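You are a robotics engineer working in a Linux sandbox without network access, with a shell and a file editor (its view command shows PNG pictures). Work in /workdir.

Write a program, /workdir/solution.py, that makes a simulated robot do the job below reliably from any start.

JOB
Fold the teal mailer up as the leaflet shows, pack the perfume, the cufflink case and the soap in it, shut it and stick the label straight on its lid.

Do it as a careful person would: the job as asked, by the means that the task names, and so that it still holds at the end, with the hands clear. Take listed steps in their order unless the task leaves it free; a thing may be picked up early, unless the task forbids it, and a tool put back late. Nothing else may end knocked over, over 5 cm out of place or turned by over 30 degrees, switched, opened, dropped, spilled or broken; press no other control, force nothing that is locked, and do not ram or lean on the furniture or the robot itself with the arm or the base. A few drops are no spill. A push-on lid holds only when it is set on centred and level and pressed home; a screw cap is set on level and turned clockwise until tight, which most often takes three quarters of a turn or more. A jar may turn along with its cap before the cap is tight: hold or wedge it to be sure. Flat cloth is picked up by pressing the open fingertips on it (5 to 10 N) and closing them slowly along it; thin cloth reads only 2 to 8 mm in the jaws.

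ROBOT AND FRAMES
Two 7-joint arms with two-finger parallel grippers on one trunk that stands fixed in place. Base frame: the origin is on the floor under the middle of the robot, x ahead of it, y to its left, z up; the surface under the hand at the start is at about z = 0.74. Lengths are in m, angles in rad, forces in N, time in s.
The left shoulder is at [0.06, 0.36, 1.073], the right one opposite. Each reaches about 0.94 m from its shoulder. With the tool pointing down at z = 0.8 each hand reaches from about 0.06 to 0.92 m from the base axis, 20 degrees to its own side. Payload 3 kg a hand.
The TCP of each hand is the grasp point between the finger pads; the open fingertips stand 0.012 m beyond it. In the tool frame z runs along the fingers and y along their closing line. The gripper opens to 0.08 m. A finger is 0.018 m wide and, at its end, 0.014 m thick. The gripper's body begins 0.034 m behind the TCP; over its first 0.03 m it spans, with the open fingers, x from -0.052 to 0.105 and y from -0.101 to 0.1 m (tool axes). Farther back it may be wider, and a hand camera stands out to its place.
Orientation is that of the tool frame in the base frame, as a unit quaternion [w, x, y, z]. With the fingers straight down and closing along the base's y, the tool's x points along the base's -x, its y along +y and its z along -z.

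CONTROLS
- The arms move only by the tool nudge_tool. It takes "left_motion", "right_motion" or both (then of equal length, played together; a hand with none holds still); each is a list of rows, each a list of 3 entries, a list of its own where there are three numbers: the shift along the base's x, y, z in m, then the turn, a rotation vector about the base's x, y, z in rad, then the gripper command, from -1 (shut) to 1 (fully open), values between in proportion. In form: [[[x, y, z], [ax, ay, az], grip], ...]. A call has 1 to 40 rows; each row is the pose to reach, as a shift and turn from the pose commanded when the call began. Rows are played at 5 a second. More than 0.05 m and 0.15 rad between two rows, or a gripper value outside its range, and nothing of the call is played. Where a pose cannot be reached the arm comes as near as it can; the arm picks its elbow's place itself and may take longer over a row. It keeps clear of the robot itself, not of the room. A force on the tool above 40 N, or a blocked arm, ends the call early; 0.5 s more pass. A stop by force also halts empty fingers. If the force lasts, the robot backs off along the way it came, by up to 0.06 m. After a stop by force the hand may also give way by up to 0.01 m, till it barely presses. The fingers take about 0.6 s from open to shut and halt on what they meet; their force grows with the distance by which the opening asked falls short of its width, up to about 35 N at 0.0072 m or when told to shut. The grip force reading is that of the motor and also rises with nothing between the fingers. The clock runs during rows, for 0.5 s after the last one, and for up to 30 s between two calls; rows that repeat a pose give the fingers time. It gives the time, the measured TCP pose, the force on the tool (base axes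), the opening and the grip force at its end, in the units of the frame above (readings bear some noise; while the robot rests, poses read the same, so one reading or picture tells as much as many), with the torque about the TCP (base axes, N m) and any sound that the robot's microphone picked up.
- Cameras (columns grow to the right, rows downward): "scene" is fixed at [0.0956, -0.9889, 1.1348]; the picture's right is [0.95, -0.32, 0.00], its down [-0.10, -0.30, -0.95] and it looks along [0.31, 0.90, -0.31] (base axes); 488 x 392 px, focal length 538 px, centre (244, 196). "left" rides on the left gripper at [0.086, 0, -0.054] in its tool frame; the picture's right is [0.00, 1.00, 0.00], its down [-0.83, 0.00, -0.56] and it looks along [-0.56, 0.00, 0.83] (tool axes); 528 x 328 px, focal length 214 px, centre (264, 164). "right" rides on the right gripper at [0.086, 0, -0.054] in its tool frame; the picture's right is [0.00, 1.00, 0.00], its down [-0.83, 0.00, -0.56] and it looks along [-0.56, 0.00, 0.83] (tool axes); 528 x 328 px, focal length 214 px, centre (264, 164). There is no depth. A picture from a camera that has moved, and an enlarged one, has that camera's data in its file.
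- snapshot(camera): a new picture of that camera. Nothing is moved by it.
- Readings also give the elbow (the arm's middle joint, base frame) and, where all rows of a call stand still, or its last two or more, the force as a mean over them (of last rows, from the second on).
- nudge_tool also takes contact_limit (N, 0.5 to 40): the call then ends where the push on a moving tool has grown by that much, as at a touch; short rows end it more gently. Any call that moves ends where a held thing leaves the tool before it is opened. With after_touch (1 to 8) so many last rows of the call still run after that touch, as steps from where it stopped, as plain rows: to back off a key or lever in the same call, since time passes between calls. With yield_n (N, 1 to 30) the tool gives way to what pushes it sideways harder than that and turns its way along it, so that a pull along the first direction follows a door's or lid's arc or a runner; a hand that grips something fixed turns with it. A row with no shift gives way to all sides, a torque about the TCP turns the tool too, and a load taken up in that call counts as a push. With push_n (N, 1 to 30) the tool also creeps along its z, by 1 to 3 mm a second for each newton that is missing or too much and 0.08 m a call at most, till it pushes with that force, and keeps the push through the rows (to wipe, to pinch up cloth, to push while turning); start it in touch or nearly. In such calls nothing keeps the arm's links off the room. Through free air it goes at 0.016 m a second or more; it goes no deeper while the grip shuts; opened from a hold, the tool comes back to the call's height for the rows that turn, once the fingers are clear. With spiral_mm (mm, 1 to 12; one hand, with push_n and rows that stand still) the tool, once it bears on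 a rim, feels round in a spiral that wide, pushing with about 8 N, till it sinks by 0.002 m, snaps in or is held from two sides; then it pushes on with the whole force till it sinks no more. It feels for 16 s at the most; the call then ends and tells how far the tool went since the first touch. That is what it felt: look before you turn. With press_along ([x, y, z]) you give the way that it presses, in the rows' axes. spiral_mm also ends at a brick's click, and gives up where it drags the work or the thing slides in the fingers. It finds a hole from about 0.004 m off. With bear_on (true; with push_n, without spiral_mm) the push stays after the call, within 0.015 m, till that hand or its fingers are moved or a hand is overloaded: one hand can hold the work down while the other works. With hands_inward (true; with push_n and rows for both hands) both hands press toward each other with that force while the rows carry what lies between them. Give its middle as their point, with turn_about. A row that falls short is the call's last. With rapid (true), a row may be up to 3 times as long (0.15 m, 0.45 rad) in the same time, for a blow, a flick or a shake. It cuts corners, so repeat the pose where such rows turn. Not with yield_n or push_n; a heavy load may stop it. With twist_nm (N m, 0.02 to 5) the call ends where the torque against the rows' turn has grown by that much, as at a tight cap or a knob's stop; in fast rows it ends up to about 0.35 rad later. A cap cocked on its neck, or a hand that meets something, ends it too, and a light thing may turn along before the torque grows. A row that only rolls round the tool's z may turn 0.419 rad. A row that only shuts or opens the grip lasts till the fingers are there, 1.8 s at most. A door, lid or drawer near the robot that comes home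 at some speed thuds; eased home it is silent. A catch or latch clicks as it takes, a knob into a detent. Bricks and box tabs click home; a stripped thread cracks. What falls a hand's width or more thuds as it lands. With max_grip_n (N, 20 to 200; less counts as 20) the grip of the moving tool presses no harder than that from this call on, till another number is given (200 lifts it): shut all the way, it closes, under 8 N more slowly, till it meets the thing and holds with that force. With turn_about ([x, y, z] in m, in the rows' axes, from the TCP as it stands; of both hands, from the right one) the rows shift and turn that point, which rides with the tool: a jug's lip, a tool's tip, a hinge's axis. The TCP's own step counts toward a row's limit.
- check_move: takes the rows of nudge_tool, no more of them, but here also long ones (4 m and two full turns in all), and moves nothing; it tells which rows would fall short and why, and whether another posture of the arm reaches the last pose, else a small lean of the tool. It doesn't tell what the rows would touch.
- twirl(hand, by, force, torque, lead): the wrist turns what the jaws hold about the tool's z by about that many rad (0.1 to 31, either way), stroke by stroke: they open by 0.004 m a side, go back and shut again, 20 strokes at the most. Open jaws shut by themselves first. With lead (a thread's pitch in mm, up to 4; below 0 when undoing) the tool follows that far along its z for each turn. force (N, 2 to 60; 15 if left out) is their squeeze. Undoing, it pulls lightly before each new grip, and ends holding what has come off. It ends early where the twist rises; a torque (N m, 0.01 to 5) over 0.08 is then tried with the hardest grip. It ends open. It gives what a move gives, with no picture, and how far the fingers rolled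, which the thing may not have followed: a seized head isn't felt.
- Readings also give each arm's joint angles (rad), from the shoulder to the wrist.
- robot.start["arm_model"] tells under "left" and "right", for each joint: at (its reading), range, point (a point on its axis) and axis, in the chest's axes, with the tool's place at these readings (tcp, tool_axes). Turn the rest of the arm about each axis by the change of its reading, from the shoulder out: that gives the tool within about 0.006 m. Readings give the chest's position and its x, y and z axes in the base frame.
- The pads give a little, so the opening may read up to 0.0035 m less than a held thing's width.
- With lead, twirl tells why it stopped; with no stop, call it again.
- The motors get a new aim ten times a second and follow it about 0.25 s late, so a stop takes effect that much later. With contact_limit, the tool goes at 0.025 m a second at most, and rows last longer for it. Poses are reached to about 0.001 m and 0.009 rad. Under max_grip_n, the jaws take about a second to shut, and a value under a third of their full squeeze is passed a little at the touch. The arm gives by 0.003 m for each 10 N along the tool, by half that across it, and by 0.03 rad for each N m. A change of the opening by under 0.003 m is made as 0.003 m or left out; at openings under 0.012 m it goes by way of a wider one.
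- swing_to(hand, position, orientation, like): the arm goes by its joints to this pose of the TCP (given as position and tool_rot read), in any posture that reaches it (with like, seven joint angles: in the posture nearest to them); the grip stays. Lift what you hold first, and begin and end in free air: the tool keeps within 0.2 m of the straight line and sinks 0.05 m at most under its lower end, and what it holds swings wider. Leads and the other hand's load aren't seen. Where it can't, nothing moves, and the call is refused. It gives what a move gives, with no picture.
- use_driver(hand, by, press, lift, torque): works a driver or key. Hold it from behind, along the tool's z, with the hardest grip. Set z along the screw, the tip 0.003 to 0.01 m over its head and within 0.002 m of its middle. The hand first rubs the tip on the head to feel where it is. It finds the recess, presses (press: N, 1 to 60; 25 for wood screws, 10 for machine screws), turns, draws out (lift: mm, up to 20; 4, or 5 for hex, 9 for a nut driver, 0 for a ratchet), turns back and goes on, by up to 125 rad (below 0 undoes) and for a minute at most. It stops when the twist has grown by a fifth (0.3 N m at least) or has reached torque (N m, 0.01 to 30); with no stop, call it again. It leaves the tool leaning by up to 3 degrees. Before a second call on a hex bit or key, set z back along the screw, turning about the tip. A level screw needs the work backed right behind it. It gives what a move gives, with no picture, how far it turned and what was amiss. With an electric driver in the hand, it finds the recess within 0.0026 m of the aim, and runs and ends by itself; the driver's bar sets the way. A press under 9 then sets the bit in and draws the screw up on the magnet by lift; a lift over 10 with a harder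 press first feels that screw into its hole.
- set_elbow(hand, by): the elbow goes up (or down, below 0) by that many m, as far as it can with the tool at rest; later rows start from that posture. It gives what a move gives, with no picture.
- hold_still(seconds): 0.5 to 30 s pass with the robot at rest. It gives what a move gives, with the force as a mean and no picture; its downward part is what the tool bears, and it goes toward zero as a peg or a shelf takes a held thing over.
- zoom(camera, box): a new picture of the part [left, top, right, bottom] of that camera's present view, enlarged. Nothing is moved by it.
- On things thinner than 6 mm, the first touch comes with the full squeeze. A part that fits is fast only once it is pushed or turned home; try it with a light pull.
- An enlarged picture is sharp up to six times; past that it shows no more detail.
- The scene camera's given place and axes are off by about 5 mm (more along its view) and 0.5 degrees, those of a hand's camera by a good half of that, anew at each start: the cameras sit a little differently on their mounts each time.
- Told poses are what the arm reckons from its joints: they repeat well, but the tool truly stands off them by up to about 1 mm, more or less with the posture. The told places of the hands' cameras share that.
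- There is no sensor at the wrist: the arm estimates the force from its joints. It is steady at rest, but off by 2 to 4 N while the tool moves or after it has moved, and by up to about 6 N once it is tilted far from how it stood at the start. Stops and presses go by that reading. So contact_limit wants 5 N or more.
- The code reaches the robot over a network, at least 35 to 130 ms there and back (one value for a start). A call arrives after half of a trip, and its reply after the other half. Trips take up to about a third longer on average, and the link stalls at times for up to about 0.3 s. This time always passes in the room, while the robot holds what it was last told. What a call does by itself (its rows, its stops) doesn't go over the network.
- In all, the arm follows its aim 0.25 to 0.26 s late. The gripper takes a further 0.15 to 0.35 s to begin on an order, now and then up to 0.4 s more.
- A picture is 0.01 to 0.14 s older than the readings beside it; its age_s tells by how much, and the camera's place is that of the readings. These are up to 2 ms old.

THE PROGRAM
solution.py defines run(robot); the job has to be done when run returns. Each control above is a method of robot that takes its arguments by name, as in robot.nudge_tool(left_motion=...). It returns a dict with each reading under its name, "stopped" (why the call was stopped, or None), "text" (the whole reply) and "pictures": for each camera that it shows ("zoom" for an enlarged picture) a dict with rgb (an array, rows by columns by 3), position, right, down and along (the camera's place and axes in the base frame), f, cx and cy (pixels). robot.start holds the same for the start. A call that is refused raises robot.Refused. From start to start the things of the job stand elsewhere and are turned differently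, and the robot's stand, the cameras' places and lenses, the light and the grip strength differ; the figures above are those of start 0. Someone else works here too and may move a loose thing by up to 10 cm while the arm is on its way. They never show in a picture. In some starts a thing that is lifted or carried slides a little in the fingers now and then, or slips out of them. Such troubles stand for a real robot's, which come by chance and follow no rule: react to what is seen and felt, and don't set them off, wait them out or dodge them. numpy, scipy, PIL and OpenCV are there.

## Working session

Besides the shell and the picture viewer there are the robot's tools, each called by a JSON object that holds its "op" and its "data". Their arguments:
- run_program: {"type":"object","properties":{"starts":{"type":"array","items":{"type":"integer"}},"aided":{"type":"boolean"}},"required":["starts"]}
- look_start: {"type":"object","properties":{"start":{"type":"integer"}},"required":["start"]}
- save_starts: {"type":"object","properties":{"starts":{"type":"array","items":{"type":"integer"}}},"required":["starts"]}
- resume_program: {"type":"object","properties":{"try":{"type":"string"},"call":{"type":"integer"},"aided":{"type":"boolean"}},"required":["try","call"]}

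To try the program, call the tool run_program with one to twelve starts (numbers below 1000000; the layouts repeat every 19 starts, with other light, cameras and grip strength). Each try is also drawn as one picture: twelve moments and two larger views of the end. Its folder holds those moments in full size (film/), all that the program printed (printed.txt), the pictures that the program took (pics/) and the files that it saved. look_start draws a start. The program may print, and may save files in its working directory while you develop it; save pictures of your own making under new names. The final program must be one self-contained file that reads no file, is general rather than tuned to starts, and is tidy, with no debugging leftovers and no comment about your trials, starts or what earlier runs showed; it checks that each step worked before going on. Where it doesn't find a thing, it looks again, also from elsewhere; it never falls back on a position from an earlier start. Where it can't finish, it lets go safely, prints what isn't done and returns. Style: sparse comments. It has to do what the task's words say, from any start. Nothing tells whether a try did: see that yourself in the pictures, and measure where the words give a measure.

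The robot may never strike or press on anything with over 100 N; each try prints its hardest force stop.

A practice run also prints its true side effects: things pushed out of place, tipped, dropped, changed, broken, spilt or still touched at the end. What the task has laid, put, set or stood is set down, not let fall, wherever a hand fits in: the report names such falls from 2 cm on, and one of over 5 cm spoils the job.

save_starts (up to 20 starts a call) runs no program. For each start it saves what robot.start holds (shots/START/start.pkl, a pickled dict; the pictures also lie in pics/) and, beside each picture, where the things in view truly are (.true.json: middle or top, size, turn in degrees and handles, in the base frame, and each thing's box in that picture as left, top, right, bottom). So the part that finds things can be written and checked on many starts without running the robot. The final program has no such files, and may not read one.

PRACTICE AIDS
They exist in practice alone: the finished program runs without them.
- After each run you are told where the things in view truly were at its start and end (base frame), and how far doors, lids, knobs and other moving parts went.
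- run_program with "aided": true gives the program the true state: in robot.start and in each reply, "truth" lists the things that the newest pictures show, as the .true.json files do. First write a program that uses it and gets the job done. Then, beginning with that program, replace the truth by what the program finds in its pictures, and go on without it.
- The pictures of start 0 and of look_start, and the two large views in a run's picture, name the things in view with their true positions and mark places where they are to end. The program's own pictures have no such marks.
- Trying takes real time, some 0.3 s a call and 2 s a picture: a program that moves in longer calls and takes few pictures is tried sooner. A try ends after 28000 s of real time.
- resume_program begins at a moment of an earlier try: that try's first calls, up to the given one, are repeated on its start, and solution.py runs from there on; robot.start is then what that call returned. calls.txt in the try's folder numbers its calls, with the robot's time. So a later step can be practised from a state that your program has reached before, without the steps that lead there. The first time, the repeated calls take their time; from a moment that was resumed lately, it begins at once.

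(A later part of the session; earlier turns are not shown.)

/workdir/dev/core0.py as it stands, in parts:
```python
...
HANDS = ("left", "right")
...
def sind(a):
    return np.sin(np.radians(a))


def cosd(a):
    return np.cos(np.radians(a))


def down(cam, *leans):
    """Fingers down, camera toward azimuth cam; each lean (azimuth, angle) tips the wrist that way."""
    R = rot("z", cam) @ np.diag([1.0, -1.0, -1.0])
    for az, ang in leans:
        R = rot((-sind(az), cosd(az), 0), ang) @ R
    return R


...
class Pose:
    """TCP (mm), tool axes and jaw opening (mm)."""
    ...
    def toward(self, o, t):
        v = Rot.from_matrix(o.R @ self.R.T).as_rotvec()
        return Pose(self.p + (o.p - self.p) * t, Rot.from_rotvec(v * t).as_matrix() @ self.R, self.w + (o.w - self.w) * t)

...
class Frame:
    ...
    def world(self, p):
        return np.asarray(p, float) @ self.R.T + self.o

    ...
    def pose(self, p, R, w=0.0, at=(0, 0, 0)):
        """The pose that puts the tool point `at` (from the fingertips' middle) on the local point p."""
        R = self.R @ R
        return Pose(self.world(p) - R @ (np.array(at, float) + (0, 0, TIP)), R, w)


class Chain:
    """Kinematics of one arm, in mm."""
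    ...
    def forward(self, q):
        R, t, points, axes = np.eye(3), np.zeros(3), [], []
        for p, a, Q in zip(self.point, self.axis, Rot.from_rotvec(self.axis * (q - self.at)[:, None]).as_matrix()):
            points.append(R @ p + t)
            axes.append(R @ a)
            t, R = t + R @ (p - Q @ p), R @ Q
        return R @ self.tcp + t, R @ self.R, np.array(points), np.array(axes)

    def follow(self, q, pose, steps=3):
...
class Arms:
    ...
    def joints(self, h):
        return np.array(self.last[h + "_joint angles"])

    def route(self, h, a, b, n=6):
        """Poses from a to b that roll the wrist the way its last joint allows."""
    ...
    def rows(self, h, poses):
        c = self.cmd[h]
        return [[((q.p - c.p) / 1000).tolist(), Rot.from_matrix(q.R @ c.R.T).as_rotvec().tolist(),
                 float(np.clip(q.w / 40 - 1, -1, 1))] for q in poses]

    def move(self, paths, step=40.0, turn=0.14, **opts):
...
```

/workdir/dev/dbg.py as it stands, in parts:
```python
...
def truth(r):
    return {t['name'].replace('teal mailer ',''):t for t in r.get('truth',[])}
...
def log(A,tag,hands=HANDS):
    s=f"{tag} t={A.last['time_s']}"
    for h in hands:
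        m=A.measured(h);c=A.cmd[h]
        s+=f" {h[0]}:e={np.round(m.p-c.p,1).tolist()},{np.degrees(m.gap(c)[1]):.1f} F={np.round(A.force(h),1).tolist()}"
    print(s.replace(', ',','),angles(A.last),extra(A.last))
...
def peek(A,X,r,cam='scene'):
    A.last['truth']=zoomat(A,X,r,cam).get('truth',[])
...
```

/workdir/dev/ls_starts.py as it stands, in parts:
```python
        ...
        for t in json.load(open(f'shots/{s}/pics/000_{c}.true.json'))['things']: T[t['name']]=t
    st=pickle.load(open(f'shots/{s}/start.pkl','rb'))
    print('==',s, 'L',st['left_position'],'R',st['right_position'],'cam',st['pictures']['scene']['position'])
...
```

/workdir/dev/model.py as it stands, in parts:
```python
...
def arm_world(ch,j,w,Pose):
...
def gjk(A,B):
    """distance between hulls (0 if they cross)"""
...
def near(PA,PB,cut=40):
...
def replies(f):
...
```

```bash
cd /workdir; cat > /tmp/c.py <<'E'
import sys,glob;sys.path.insert(0,'dev')
from model import *
from core0 import *
def sk(ch,j):
    p,R,pts,ax=ch.forward(np.array(j));W=pts[4];T=p-R[:,2]*207
    return {'EW':np.array([pts[3],W]),'WT':np.array([W,T]),'Tfl':np.array([T,p-100*R[:,2]]),'flP':np.array([p-100*R[:,2],p]),'WP':np.array([W,p]),'Wfl':np.array([W,p-100*R[:,2]])}
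for run,s in (('013',6),('014',6),('016',12),('017',12),('018',12)):
    st=pickle.load(open(f'shots/{s}/start.pkl','rb'));ch={h:Chain(st,h) for h in HANDS}
    best={}
    for r in replies(glob.glob(f'runs/{run}*/replies.txt')[0]):
        if 'left_width' not in r: continue
        a,b=[sk(ch[h],r[h+'_joint angles']) for h in HANDS]
        d={k+'-'+l:round(gjk(a[k],b[l])) for k in a for l in b}
        if 'would meet' in r['text']: print(run,r['n'],'MEET',sorted((v,k) for k,v in d.items())[:6])
        else: best={k:min(v,best.get(k,999)) for k,v in d.items()}
    print(run,'free',sorted((v,k) for k,v in best.items())[:6])
E
python3 /tmp/c.py
```

```text
013 4 MEET [(167, 'WP-Tfl'), (167, 'WP-Wfl'), (167, 'WP-flP'), (170, 'Wfl-Tfl'), (173, 'Wfl-Wfl'), (173, 'Wfl-flP')]
013 10 MEET [(124, 'WP-WP'), (124, 'WP-flP'), (134, 'flP-WP'), (134, 'flP-flP'), (147, 'Tfl-WP'), (147, 'Tfl-flP')]
013 12 MEET [(127, 'WP-WP'), (127, 'WP-flP'), (138, 'flP-WP'), (138, 'flP-flP'), (149, 'Tfl-WP'), (149, 'Tfl-flP')]
013 14 MEET [(127, 'WP-WP'), (127, 'WP-flP'), (138, 'flP-WP'), (138, 'flP-flP'), (150, 'Tfl-WP'), (150, 'Tfl-flP')]
013 free [(118, 'WP-WP'), (118, 'WP-flP'), (124, 'flP-WP'), (124, 'flP-flP'), (145, 'Tfl-flP'), (145, 'Wfl-flP')]
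014 free [(150, 'WP-WP'), (150, 'WP-flP'), (150, 'flP-WP'), (150, 'flP-flP'), (168, 'WP-Tfl'), (168, 'WP-Wfl')]
016 free [(129, 'WP-WP'), (129, 'WP-flP'), (132, 'EW-Tfl'), (132, 'EW-WT'), (142, 'flP-WP'), (142, 'flP-flP')]
017 3 MEET [(197, 'WP-WP'), (197, 'WP-flP'), (202, 'flP-WP'), (202, 'flP-flP'), (213, 'Tfl-WP'), (213, 'Tfl-flP')]
017 free [(240, 'WP-WP'), (240, 'WP-flP'), (248, 'flP-WP'), (248, 'flP-flP'), (251, 'WP-Tfl'), (251, 'WP-Wfl')]
018 free [(217, 'WP-WP'), (217, 'WP-flP'), (220, 'flP-WP'), (220, 'flP-flP'), (233, 'Tfl-WP'), (233, 'Tfl-flP')]
```

```bash
cd /workdir; cat > dev/e1.py <<'E'
import pickle
def main(A,robot):
    W=Frame((480,0,740),0);rs=np.random.RandomState(1);out=[]
    for RL,w in ((down(180),0),(down(90,(90,20)),0),(down(180,(180,15)),80)):
        A.move({'left':A.route('left',A.cmd['left'],W.pose((0,80,150),RL,w)),'right':A.route('right',A.cmd['right'],W.pose((0,-330,200),down(-110)))})
        for k in range(50):
            R=down(rs.choice([0,-90,180,90,-45]),(rs.uniform(-180,0),rs.choice([0,rs.uniform(0,35)])))
            g=np.array([rs.uniform(-100,100),80,150+rs.uniform(-20,60)]);a=rs.uniform(-140,-40);d=np.array([cosd(a),sind(a),0])
            P=A.route('right',A.cmd['right'],W.pose(g+d*330,R),4)+[W.pose(g+d*s,R) for s in np.linspace(290,80,36)]
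            t=robot.check_move(right_motion=A.rows('right',P))['text']
            out.append((A.joints('left'),w,A.joints('right'),[(p.p,p.R) for p in [A.cmd['right']]+P],t))
    pickle.dump(out,open('cm.pkl','wb'));print(out[0][-1][:400])
E
./mk dev/e1.py
```

```text
(no output)
```

{"op": "run_program", "data": {"starts": [12], "aided": true}}

```text
start 12: the program ran to its end; ended at 28 s after 153 calls; force stops 0; side effects: none; picture: runs/019_start12/film.png
truly, at the start (base frame, m): teal mailer middle [0.519, 0.013, 0.741], turned -117.0 degrees; perfume middle [0.721, 0.167, 0.751], turned 149.0 degrees; teal mailer inside top [0.523, 0.011, 0.743], turned -117.0 degrees; cufflink case middle [0.647, 0.266, 0.75], turned 118.0 degrees; soap middle [0.458, 0.368, 0.749], turned 159.0 degrees; label middle [0.664, -0.324, 0.815], turned -97.0 degrees; teal mailer right back ear middle [0.547, -0.128, 0.741], turned to 0.0 degrees (shut 90.0, open 0.0); teal mailer right lid wing middle [0.633, -0.158, 0.741], turned to 0.0 degrees (shut 90.0, open 0.0); label feeder middle [0.705, -0.33, 0.777], turned -97.0 degrees; teal mailer right wall top middle [0.449, -0.126, 0.741], turned to 0.0 degrees (shut 90.0, open 0.0); teal mailer right inner wall middle [0.434, -0.155, 0.741], turned to 0.0 degrees (shut 90.0, open 0.0); teal mailer right outer wall middle [0.464, -0.095, 0.741], turned to -0.0 degrees (shut 90.0, open 0.0); teal mailer lid middle [0.678, -0.067, 0.741], turned to -0.0 degrees (shut 90.0, open 0.0); teal mailer back wall middle [0.599, -0.027, 0.741], turned to -0.0 degrees (shut 90.0, open 0.0); teal mailer tuck flap middle [0.753, -0.104, 0.741], turned to -0.0 degrees (shut 90.0, open 0.0); teal mailer left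 front ear middle [0.491, 0.154, 0.741], turned to -0.0 degrees (shut 90.0, open 0.0)
truly, at the end (base frame, m): teal mailer middle [0.519, 0.013, 0.741], turned -117.0 degrees; perfume middle [0.721, 0.167, 0.751], turned 149.0 degrees; teal mailer inside top [0.523, 0.011, 0.743], turned -117.0 degrees; cufflink case middle [0.647, 0.266, 0.75], turned 118.0 degrees; soap middle [0.458, 0.368, 0.749], turned 159.0 degrees; label middle [0.664, -0.324, 0.815], turned -97.0 degrees; teal mailer front wall middle [0.439, 0.053, 0.741], turned to 0.0 degrees (shut 90.0, open 0.0); teal mailer left front ear middle [0.491, 0.154, 0.741], turned to -0.0 degrees (shut 90.0, open 0.0); teal mailer left outer wall middle [0.574, 0.122, 0.741], turned to -0.0 degrees (shut 90.0, open 0.0); teal mailer left wall top middle [0.589, 0.152, 0.741], turned to 0.0 degrees (shut 90.0, open 0.0); teal mailer right front ear middle [0.389, -0.049, 0.741], turned to -0.0 degrees (shut 90.0, open 0.0); teal mailer left inner wall middle [0.604, 0.182, 0.741], turned to 0.0 degrees (shut 90.0, open 0.0); teal mailer back wall middle [0.599, -0.027, 0.741], turned to -0.0 degrees (shut 90.0, open 0.0); teal mailer left back ear middle [0.649, 0.075, 0.741], turned to 0.0 degrees (shut 90.0, open 0.0); teal mailer right outer wall middle [0.464, -0.095, 0.741], turned to -0.0 degrees (shut 90.0, open 0.0); teal mailer right wall top middle [0.449, -0.126, 0.741], turned to 0.0 degrees (shut 90.0, open 0.0)
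truly, parts that move: teal mailer right back ear turns from 90 (shut) to 0 (open) degrees: 0 at the start, 0 to 0 on the way, 0 at the end; teal mailer right lid wing turns from 90 (shut) to 0 (open) degrees: 0 at the start, 0 to 0 on the way, 0 at the end; teal mailer right wall top turns from 90 (shut) to 0 (open) degrees: 0 at the start, 0 to 0 on the way, 0 at the end; teal mailer right inner wall turns from 90 (shut) to 0 (open) degrees: 0 at the start, 0 to 0 on the way, 0 at the end; teal mailer right outer wall turns from 90 (shut) to 0 (open) degrees: -0 at the start, -0 to -0 on the way, -0 at the end; teal mailer lid turns from 90 (shut) to 0 (open) degrees: -0 at the start, -0 to -0 on the way, -0 at the end; teal mailer back wall turns from 90 (shut) to 0 (open) degrees: -0 at the start, -0 to -0 on the way, -0 at the end; teal mailer tuck flap turns from 90 (shut) to 0 (open) degrees: -0 at the start, -0 to -0 on the way, -0 at the end
right hand would fall short: row 34, 35, 36, 37, 38, 39, 40 (row 34: the arm would meet the other arm; short by 0.005 m and 0.0 rad; another posture of the arm reaches the last pose)
```

```bash
cd /workdir; cat > /tmp/c.py <<'E'
import sys,glob,collections;sys.path.insert(0,'dev')
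from model import *
from core0 import *
st=pickle.load(open(f'shots/12/start.pkl','rb'));ch={h:Chain(st,h) for h in HANDS}
D=collections.defaultdict(list);oth=collections.Counter()
for jl,w,jr,P,t in pickle.load(open('runs/019_start12/cm.pkl','rb')):
    m=re.search(r'\(row (\d+): (.*?); short by ([\d.]+)',t)
    if not m: oth['ok']+=1;continue
    k=int(m[1])
    if 'other arm' not in m[2] or k<6: oth[m[2]]+=1;continue
    P=[Pose(*p) for p in P];q=jr
    for i in range(k-1):
        for s in (np.linspace(.2,1,5) if i<5 else [1]): q=ch['right'].follow(q,P[i].toward(P[i+1],s))
    q=ch['right'].follow(q,P[k-1].toward(P[k],.5))
    n=near(arm_world(ch['left'],jl,w,Pose),arm_world(ch['right'],q,0,Pose),cut=120)
    D[n[0][1]+'-'+n[0][2]].append(round(n[0][0]))
for k,v in D.items(): print(k,sorted(v))
print(oth)
E
python3 /tmp/c.py
```

```text
knob-knob [-12, -10, -8, -6, -5]
body-body [-56, -51, -49, -44, -43, -42, -41, -41, -41, -40, -33, -32, -28, -21, -14, -6, -6, 5, 9, 12, 17, 34]
knob-l7 [-44, -43, -40, -37]
knob-body [-35, -35, -30, -25, -10, -6, 0]
body-cam [-32, -32, -31, -12, -11, -4, 1, 4, 5, 6]
l6-lobe [-3, 8, 12]
l7-body [-15, -12]
l7-cam [-16, -4, 15]
cw-cam [-24, -16, -6, -4, -2, 9, 28, 44]
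cw-body [-41, -15, 46]
knob-cam [-2]
cw-cw [25]
body-cw [38]
Counter({'ok': 64, 'joint 2, 4 at its end (1 is at the shoulder)': 12, 'joint 4 at its end (1 is at the shoulder)': 4})
```

```bash
cd /workdir; cat > /tmp/c.py <<'E'
import sys,glob,collections;sys.path.insert(0,'dev')
from model import *
from core0 import *
st=pickle.load(open(f'shots/12/start.pkl','rb'));ch={h:Chain(st,h) for h in HANDS}
for c,(jl,w,jr,P,t) in enumerate(pickle.load(open('runs/019_start12/cm.pkl','rb'))):
    if c%50>6: continue
    P=[Pose(*p) for p in P];q=jr;L=arm_world(ch['left'],jl,w,Pose);s=''
    th=[40,20,0,-20]
    for i in range(40):
        for u in (np.linspace(.2,1,5) if i<5 else [1]): q=ch['right'].follow(q,P[i].toward(P[i+1],u))
        if not th: break
        n=near(L,arm_world(ch['right'],q,0,Pose),cut=41)
        if n and n[0][0]<th[0]: s+=f' r{i+1}:{n[0][0]:.0f},{n[0][1]}-{n[0][2]}';th.pop(0)
    print(c,s,'|',t[23:].split('(')[0][:60])
E
python3 /tmp/c.py
```

```text
0  r13:36,body-cam r29:14,knob-knob r32:-3,knob-knob r35:-21,knob-knob | hort: row 34, 35, 36, 37, 38, 39, 40 
1  r16:38,body-body r20:14,body-body r23:-4,body-body r26:-22,body-body | hort: row 34, 35, 36, 37, 38, 39, 40 
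2  r19:35,knob-l6 r22:18,knob-l6 r26:-4,knob-l7 r29:-21,knob-l7 | hort: row 34, 35, 36, 37, 38, 39, 40 
3  r22:39,knob-body r26:19,knob-body r30:-1,knob-body r34:-21,knob-body | hort: row 39, 40 
4  r17:37,body-body r21:17,knob-body r26:-5,knob-knob r36:-21,l6-knob | hort: row 33, 34, 35, 36, 37, 38, 39, 40 
5  r31:36,body-body r34:19,body-body r38:-5,body-body | 
6  r23:38,body-body r27:17,body-body r31:-4,body-body r35:-25,body-body | hort: row 29, 34, 35, 36, 37, 38, 39, 40 
50  r25:35,cw-body r33:20,body-body r37:-3,body-body | hort: row 38, 39, 40 
51  r32:36,body-body r36:16,body-body r40:-5,body-body | 
52  r19:38,body-body r24:19,body-body r29:-1,body-body r34:-22,cw-body | hort: row 40 
53  r19:39,cw-body r24:16,cw-body r34:-4,body-body r38:-23,body-body | 
54  r36:40,body-cam | 
55  r34:34,body-body r37:17,body-body r40:-1,body-body | 
56  r35:40,cw-body r40:17,cw-cw | hort: row 34, 38, 39, 40 
100  r16:40,knob-lobe r22:17,knob-lobe r29:-4,cw-body r34:-23,cw-body | hort: row 39, 40 
101  r25:38,body-cam r29:15,body-cam r32:-1,body-cam r38:-23,body-cam | hort: row 3, 4, 32, 40 
102  r29:37,l6-lobe r33:18,l6-lobe r37:-1,l6-lobe | hort: row 38, 39, 40 
103  r25:39,knob-lobe r30:17,knob-lobe r35:-3,knob-lobe | 
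104  r25:36,body-cam r28:20,body-cam r32:-0,body-cam | 
105  r24:38,body-cw r28:17,body-cw r32:-6,body-cw | 
106  r38:39,knob-body | 
```

```bash
cd /workdir
cat > dev/e1.py <<'E'
def main(A,robot):
    t=truth(robot.start)['label'];L=Frame([t['centre'][0]*1000,t['centre'][1]*1000,740],t['yaw'])
    R=down(-90,(0,73))
    G=lambda x,z,w:L.pose((x,-35,z),R,w)
    A.move({'right':A.route('right',A.cmd['right'],G(60,160,34)),'left':A.route('left',A.cmd['left'],L.pose((-110,-150,120),down(-140,(-140,25)),80))})
    A.move({'right':[G(50,100,34),G(45,89,34)]})
    A.move({'right':[G(16,89,34)]},step=8);log(A,'in',['right'])
    c=L.world((0,-10,85))
    peek(A,c,55,'left')
    A.move({'right':[G(16,89,w) for w in (28,22,16)]});log(A,'half',['right'])
    peek(A,c,55,'left')
    A.move({'right':[G(16,89,w) for w in (12,0,0)]});log(A,'shut',['right']);print(A.last['right_width'],truth(A.last)['label'])
    peek(A,c,55,'left')
    A.move({'right':[G(16,105,0)]},step=4);log(A,'up',['right']);print(A.last['right_width'],truth(A.last)['label'])
    peek(A,c,55,'left')
    A.move({'right':[G(16,150,0)]},step=6);log(A,'up',['right']);print(A.last['right_width'],truth(A.last)['label'])
    peek(A,c+[0,0,40],65,'left')
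    A.move({'right':[G(16,150,20)]*8},step=6);log(A,'open',['right']);print(A.last['right_width'],truth(A.last)['label'])
    peek(A,c+[0,0,40],65,'left')
E
./mk dev/e1.py
```

```text
(no output)
```

{"op": "run_program", "data": {"starts": [12], "aided": true}}

```text
start 12: the program ran to its end; ended at 18 s after 20 calls; force stops 0; side effects: gift label is still touched; picture: runs/020_start12/film.png
truly, at the start (base frame, m): teal mailer middle [0.519, 0.013, 0.741], turned -117.0 degrees; perfume middle [0.721, 0.167, 0.751], turned 149.0 degrees; teal mailer inside top [0.523, 0.011, 0.743], turned -117.0 degrees; cufflink case middle [0.647, 0.266, 0.75], turned 118.0 degrees; soap middle [0.458, 0.368, 0.749], turned 159.0 degrees; label middle [0.664, -0.324, 0.815], turned -97.0 degrees; teal mailer right back ear middle [0.547, -0.128, 0.741], turned to 0.0 degrees (shut 90.0, open 0.0); teal mailer right lid wing middle [0.633, -0.158, 0.741], turned to 0.0 degrees (shut 90.0, open 0.0); label feeder middle [0.705, -0.33, 0.777], turned -97.0 degrees; teal mailer right wall top middle [0.449, -0.126, 0.741], turned to 0.0 degrees (shut 90.0, open 0.0); teal mailer right inner wall middle [0.434, -0.155, 0.741], turned to 0.0 degrees (shut 90.0, open 0.0); teal mailer right outer wall middle [0.464, -0.095, 0.741], turned to -0.0 degrees (shut 90.0, open 0.0); teal mailer lid middle [0.678, -0.067, 0.741], turned to -0.0 degrees (shut 90.0, open 0.0); teal mailer back wall middle [0.599, -0.027, 0.741], turned to -0.0 degrees (shut 90.0, open 0.0); teal mailer tuck flap middle [0.753, -0.104, 0.741], turned to -0.0 degrees (shut 90.0, open 0.0); teal mailer left front ear middle [0.491, 0.154, 0.741], turned to -0.0 degrees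 (shut 90.0, open 0.0)
truly, at the end (base frame, m): teal mailer middle [0.519, 0.013, 0.741], turned -117.0 degrees; perfume middle [0.721, 0.167, 0.751], turned 149.0 degrees; teal mailer inside top [0.523, 0.011, 0.743], turned -117.0 degrees; cufflink case middle [0.647, 0.266, 0.75], turned 118.0 degrees; soap middle [0.458, 0.368, 0.749], turned 159.0 degrees; label middle [0.66, -0.339, 0.853], turned -76.0 degrees; label feeder middle [0.706, -0.329, 0.777], turned -98.0 degrees; teal mailer right back ear middle [0.547, -0.128, 0.741], turned to 0.0 degrees (shut 90.0, open 0.0); teal mailer right inner wall middle [0.434, -0.155, 0.741], turned to 0.0 degrees (shut 90.0, open 0.0); teal mailer right wall top middle [0.449, -0.126, 0.741], turned to 0.0 degrees (shut 90.0, open 0.0); teal mailer right lid wing middle [0.633, -0.158, 0.741], turned to 0.0 degrees (shut 90.0, open 0.0); teal mailer right outer wall middle [0.464, -0.095, 0.741], turned to -0.0 degrees (shut 90.0, open 0.0); teal mailer back wall middle [0.599, -0.027, 0.741], turned to -0.0 degrees (shut 90.0, open 0.0); teal mailer lid middle [0.678, -0.067, 0.741], turned to -0.0 degrees (shut 90.0, open 0.0); teal mailer right front ear middle [0.389, -0.049, 0.741], turned to -0.0 degrees (shut 90.0, open 0.0); teal mailer tuck flap middle [0.753, -0.104, 0.741], turned to -0.0 degrees (shut 90.0, open 0.0)
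truly, parts that move: teal mailer right back ear turns from 90 (shut) to 0 (open) degrees: 0 at the start, 0 to 0 on the way, 0 at the end; teal mailer right lid wing turns from 90 (shut) to 0 (open) degrees: 0 at the start, 0 to 0 on the way, 0 at the end; teal mailer right wall top turns from 90 (shut) to 0 (open) degrees: 0 at the start, 0 to 0 on the way, 0 at the end; teal mailer right inner wall turns from 90 (shut) to 0 (open) degrees: 0 at the start, 0 to 0 on the way, 0 at the end; teal mailer right outer wall turns from 90 (shut) to 0 (open) degrees: -0 at the start, -0 to -0 on the way, -0 at the end; teal mailer lid turns from 90 (shut) to 0 (open) degrees: -0 at the start, -0 to -0 on the way, -0 at the end; teal mailer back wall turns from 90 (shut) to 0 (open) degrees: -0 at the start, -0 to -0 on the way, -0 at the end; teal mailer tuck flap turns from 90 (shut) to 0 (open) degrees: -0 at the start, -0 to -0 on the way, -0 at the end
in t=7.1 r:e=[-0.1,-0.2,0.6],0.2 F=[-0.4,-1.0,-1.5]  M=[519, 13, 741],-117.0,0 
half t=8.8 r:e=[-0.1,-0.4,0.6],0.2 F=[-0.4,-1.0,-1.6]  M=[519, 13, 741],-117.0,0 
shut t=10.4 r:e=[0.3,0.1,-0.1],0.2 F=[-0.8,-0.8,-0.6]  M=[519, 13, 741],-117.0,0 
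0.0004 {'name': 'label', 'centre': [0.669, -0.322, 0.823], 'size': [0.056, 0.084, 0.0], 'yaw': -96.0, 'tilt': 16, 'foot_top_z': [0.815, 0.832]}
up t=12.1 r:e=[-0.2,-0.1,-0.4],0.2 F=[-0.1,-0.4,-1.1]  M=[519, 13, 741],-117.0,0 
0.0004 {'name': 'label', 'centre': [0.668, -0.323, 0.835], 'size': [0.056, 0.084, 0.0], 'yaw': -96.0, 'tilt': 22, 'foot_top_z': [0.821, 0.849]}
up t=14.6 r:e=[-0.2,-0.2,-0.1],0.2 F=[-0.3,-0.6,-2.2]  M=[519, 13, 741],-117.0,0 
0.0004 {'name': 'label', 'centre': [0.668, -0.323, 0.88], 'size': [0.056, 0.084, 0.0], 'yaw': -96.0, 'tilt': 22, 'foot_top_z': [0.867, 0.894]}
open t=17.4 r:e=[-0.1,-0.2,-0.0],0.2 F=[-0.3,-0.5,-1.9]  M=[519, 13, 741],-117.0,0 
0.0203 {'name': 'label', 'centre': [0.66, -0.339, 0.853], 'size': [0.056, 0.084, 0.0], 'yaw': -76.0, 'tilt': 63, 'foot_top_z': [0.815, 0.892]}
```

```bash
cd /workdir; ./zs
```

```text
(no output)
```

View /tmp/m.png

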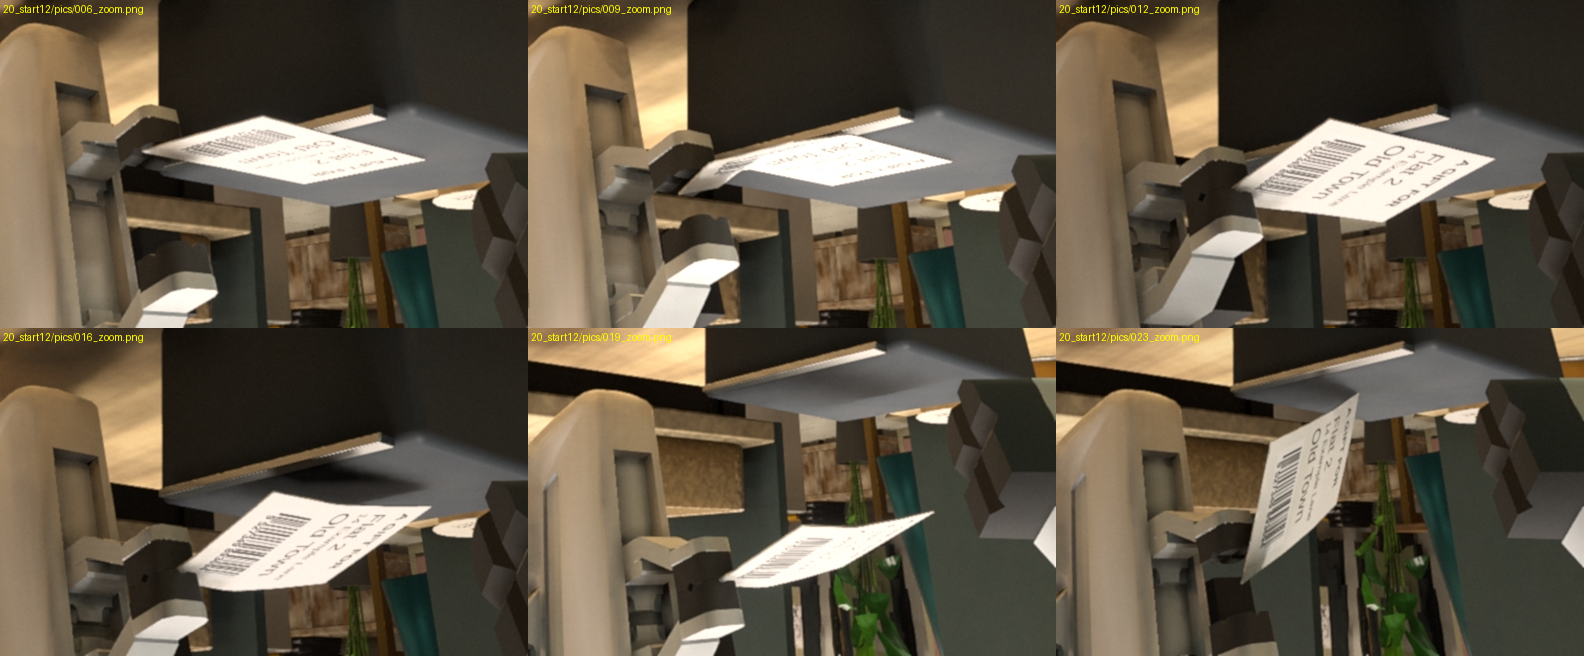

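```bash
cd /workdir; ls; echo ------; cat dev/core0.py; echo ------; cat dev/dbg.py
```

```text
dev
last
mk
pics
runs
shots
solution.py
start0
zs
------
import numpy as np
from scipy.spatial.transform import Rotation as Rot

HANDS = ("left", "right")
TIP = 12.4


def rot(axis, deg):
    a = np.array({"x": (1, 0, 0), "y": (0, 1, 0), "z": (0, 0, 1)}[axis] if isinstance(axis, str) else axis, float)
    return Rot.from_rotvec(a / np.linalg.norm(a) * np.radians(deg)).as_matrix()


def sind(a):
    return np.sin(np.radians(a))


def cosd(a):
    return np.cos(np.radians(a))


def down(cam, *leans):
    """Fingers down, camera toward azimuth cam; each lean (azimuth, angle) tips the wrist that way."""
    R = rot("z", cam) @ np.diag([1.0, -1.0, -1.0])
    for az, ang in leans:
        R = rot((-sind(az), cosd(az), 0), ang) @ R
    return R


class Trouble(Exception):
    pass


class Pose:
    """TCP (mm), tool axes and jaw opening (mm)."""

    def __init__(self, p, R, w=0.0):
        self.p, self.R, self.w = np.array(p, float), R, w

    def shifted(self, d):
        return Pose(self.p + d, self.R, self.w)

    def up(self, dz):
        return self.shifted((0, 0, dz))

    def jaws(self, w):
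        return Pose(self.p, self.R, w)

    def toward(self, o, t):
        v = Rot.from_matrix(o.R @ self.R.T).as_rotvec()
        return Pose(self.p + (o.p - self.p) * t, Rot.from_rotvec(v * t).as_matrix() @ self.R, self.w + (o.w - self.w) * t)

    def gap(self, o):
        return np.linalg.norm(o.p - self.p), Rot.from_matrix(o.R @ self.R.T).magnitude()


class Frame:
    def __init__(self, o, yaw):
        self.o, self.yaw, self.R = np.array(o, float), yaw, rot("z", yaw)

    def world(self, p):
        return np.asarray(p, float) @ self.R.T + self.o

    def local(self, p):
        return (np.asarray(p, float) - self.o) @ self.R

    def pose(self, p, R, w=0.0, at=(0, 0, 0)):
        """The pose that puts the tool point `at` (from the fingertips' middle) on the local point p."""
        R = self.R @ R
        return Pose(self.world(p) - R @ (np.array(at, float) + (0, 0, TIP)), R, w)


class Chain:
    """Kinematics of one arm, in mm."""

    def __init__(self, start, h):
        m = start["arm_model"][h]
        C, c = np.array(start["chest axes"]).T, np.array(start["chest position"])
        self.at, self.range = np.array(m["at"]), np.array(m["range"])
        self.point = (np.array(m["point"]) @ C.T + c) * 1000
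        self.axis = np.array(m["axis"]) @ C.T
        self.axis /= np.linalg.norm(self.axis, axis=1)[:, None]
        self.tcp, self.R = (C @ m["tcp"] + c) * 1000, C @ np.array(m["tool_axes"]).T

    def forward(self, q):
        R, t, points, axes = np.eye(3), np.zeros(3), [], []
        for p, a, Q in zip(self.point, self.axis, Rot.from_rotvec(self.axis * (q - self.at)[:, None]).as_matrix()):
            points.append(R @ p + t)
            axes.append(R @ a)
            t, R = t + R @ (p - Q @ p), R @ Q
        return R @ self.tcp + t, R @ self.R, np.array(points), np.array(axes)

    def follow(self, q, pose, steps=3):
        q = np.array(q, float)
        for _ in range(steps):
            p, R, points, axes = self.forward(q)
            J = np.vstack([np.cross(axes, p - points).T / 300, axes.T])
            e = np.r_[(pose.p - p) / 300, Rot.from_matrix(pose.R @ R.T).as_rotvec()]
            q += J.T @ np.linalg.solve(J @ J.T + 1e-3 * np.eye(6), e)
        return q

    def margin(self, q):
        return np.minimum(q - self.range[:, 0], self.range[:, 1] - q)


class Arms:
    def __init__(self, robot):
        self.robot, self.last = robot, robot.start
        self.cmd = {h: self.measured(h) for h in HANDS}
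        self.chain = {h: Chain(robot.start, h) for h in HANDS}

    def joints(self, h):
        return np.array(self.last[h + "_joint angles"])

    def route(self, h, a, b, n=6):
        """Poses from a to b that roll the wrist the way its last joint allows."""
        best = None
        short = Rot.from_matrix(a.R.T @ b.R).as_rotvec()[2]
        for extra in (0, -360 * np.sign(short)):
            path, q = [], self.chain[h].follow(self.joints(h), a)
            for t in np.arange(1, n + 1) / n:
                mid = a.toward(b, t)
                path.append(Pose(mid.p, mid.R @ rot("z", extra * t), b.w))
                q = self.chain[h].follow(q, path[-1])
            room = self.chain[h].margin(q)[6]
            if best is None or room > best[0]:
                best = room, path
        return best[1]

    def measured(self, h):
        w, x, y, z = self.last[h + "_tool_rot"]
        return Pose(np.array(self.last[h + "_position"]) * 1000, Rot.from_quat([x, y, z, w]).as_matrix(),
                    min(80.0, max(0.0, self.last[h + "_width"] * 1000)))

    def force(self, h):
        return np.array(self.last.get(h + "_mean force", self.last[h + "_wrist_force"]))

    def rows(self, h, poses):
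        c = self.cmd[h]
        return [[((q.p - c.p) / 1000).tolist(), Rot.from_matrix(q.R @ c.R.T).as_rotvec().tolist(),
                 float(np.clip(q.w / 40 - 1, -1, 1))] for q in poses]

    def move(self, paths, step=40.0, turn=0.14, **opts):
        paths = {h: p if isinstance(p, list) else [p] for h, p in paths.items()}
        n = max(len(p) for p in paths.values())
        paths = {h: [self.cmd[h]] + p + p[-1:] * (n - len(p)) for h, p in paths.items()}
        fine = {h: [] for h in paths}
        for i in range(n):
            gaps = np.array([p[i].gap(p[i + 1]) for p in paths.values()])
            k = max(1, int(np.ceil((gaps / (step, turn)).max() - 1e-6)))
            for h, p in paths.items():
                fine[h] += [p[i].toward(p[i + 1], (j + 1) / k).jaws(p[i + 1].w) for j in range(k)]
        for i in range(0, len(next(iter(fine.values()))), 40):
            part = {h: f[i:i + 40] for h, f in fine.items()}
            self.last = self.robot.nudge_tool(**{h + "_motion": self.rows(h, f) for h, f in part.items()}, **opts)
            short = "out of reach" in self.last["text"]
            for h, f in part.items():
                self.cmd[h] = f[-1]
            for h in HANDS:
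                now = self.measured(h).jaws(self.cmd[h].w)
                off = now.gap(self.cmd[h])[0] > 1.3 + 1.0 * max(0, np.linalg.norm(self.force(h)) - 1.5)
                if off or (h in part and (short or self.last["stopped"])):
                    if off: print('resync',h,np.round(now.p-self.cmd[h].p,1))
                    self.cmd[h] = now
            if short or (self.last["stopped"] and "contact_limit" not in opts):
                raise Trouble(extra(self.last))
            if self.last["stopped"]:
                return False
        return True

    def swing(self, h, q, **kw):
        x, y, z, w = Rot.from_matrix(q.R).as_quat()
        self.last = self.robot.swing_to(hand=h, position=(q.p / 1000).tolist(), orientation=[w, x, y, z], **kw)
        self.cmd[h] = q.jaws(self.cmd[h].w)
------

KNOWN=('stops so far','enlarged','time_s','left_','right_','chest','left joints allow','right joints allow')
def extra(r):
    return ' | '.join(l for l in r['text'].split('\n') if not l.startswith(KNOWN))
def truth(r):
    return {t['name'].replace('teal mailer ',''):t for t in r.get('truth',[])}
def ab(n): return ''.join(w[0] for w in n.split()).upper() if n!='lid' else 'LID'
def angles(r):
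    T=truth(r);m=T.get('teal mailer')
    s=' '.join(f"{ab(n)}={t['now']:.0f}" for n,t in T.items() if 'now' in t and abs(t['now'])>.5)
    return s+(f" M={[round(v*1000) for v in m['centre']]},{m['yaw']},{m['tilt']}" if m else '')
def tframe(r):
    m=truth(r)['teal mailer'];return Frame([m['centre'][0]*1000,m['centre'][1]*1000,740],m['yaw'])
def log(A,tag,hands=HANDS):
    s=f"{tag} t={A.last['time_s']}"
    for h in hands:
        m=A.measured(h);c=A.cmd[h]
        s+=f" {h[0]}:e={np.round(m.p-c.p,1).tolist()},{np.degrees(m.gap(c)[1]):.1f} F={np.round(A.force(h),1).tolist()}"
    print(s.replace(', ',','),angles(A.last),extra(A.last))
def zoomat(A,X,r_mm,cam='scene'):
    if cam=='scene':
        if not hasattr(A,'sc'): A.sc=(A.robot.start['pictures'].get('scene') or A.robot.snapshot(camera='scene')['pictures']['scene'])
        p=A.sc
    else: p=A.robot.snapshot(camera=cam)['pictures'][cam]
    d=np.array(X)/1000-p['position'];z=d@p['along'];u=np.array([d@p['right'],d@p['down']])/z*p['f']+[p['cx'],p['cy']]
    H,W=p['rgb'].shape[:2];r=min(r_mm/1000/z*p['f'],H/2-1);rx=r*W/H
    u=np.clip(u,[rx,r],[W-rx,H-r])
    return A.robot.zoom(camera=cam,box=[int(u[0]-rx),int(u[1]-r),int(u[0]+rx),int(u[1]+r)])
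def ease(q,hs=(25,10,4,1.5,0)): return [q.up(h) for h in hs]
def peek(A,X,r,cam='scene'):
    A.last['truth']=zoomat(A,X,r,cam).get('truth',[])
class Rec:
    def __init__(s,r): s.r=r;s.start=r.start;s.Refused=r.Refused;s.n=0;s.f=open('replies.txt','w')
    def __getattr__(s,k):
        def f(**kw):
            s.n+=1;o=getattr(s.r,k)(**kw);s.f.write(f'== {s.n} {k}\n'+o.get('text','')+'\n');s.f.flush();return o
        return f
def run(robot):
    robot=Rec(robot);A=Arms(robot)
    try: main(A,robot)
    except Trouble as e: print('TROUBLE call',robot.n,e)
```

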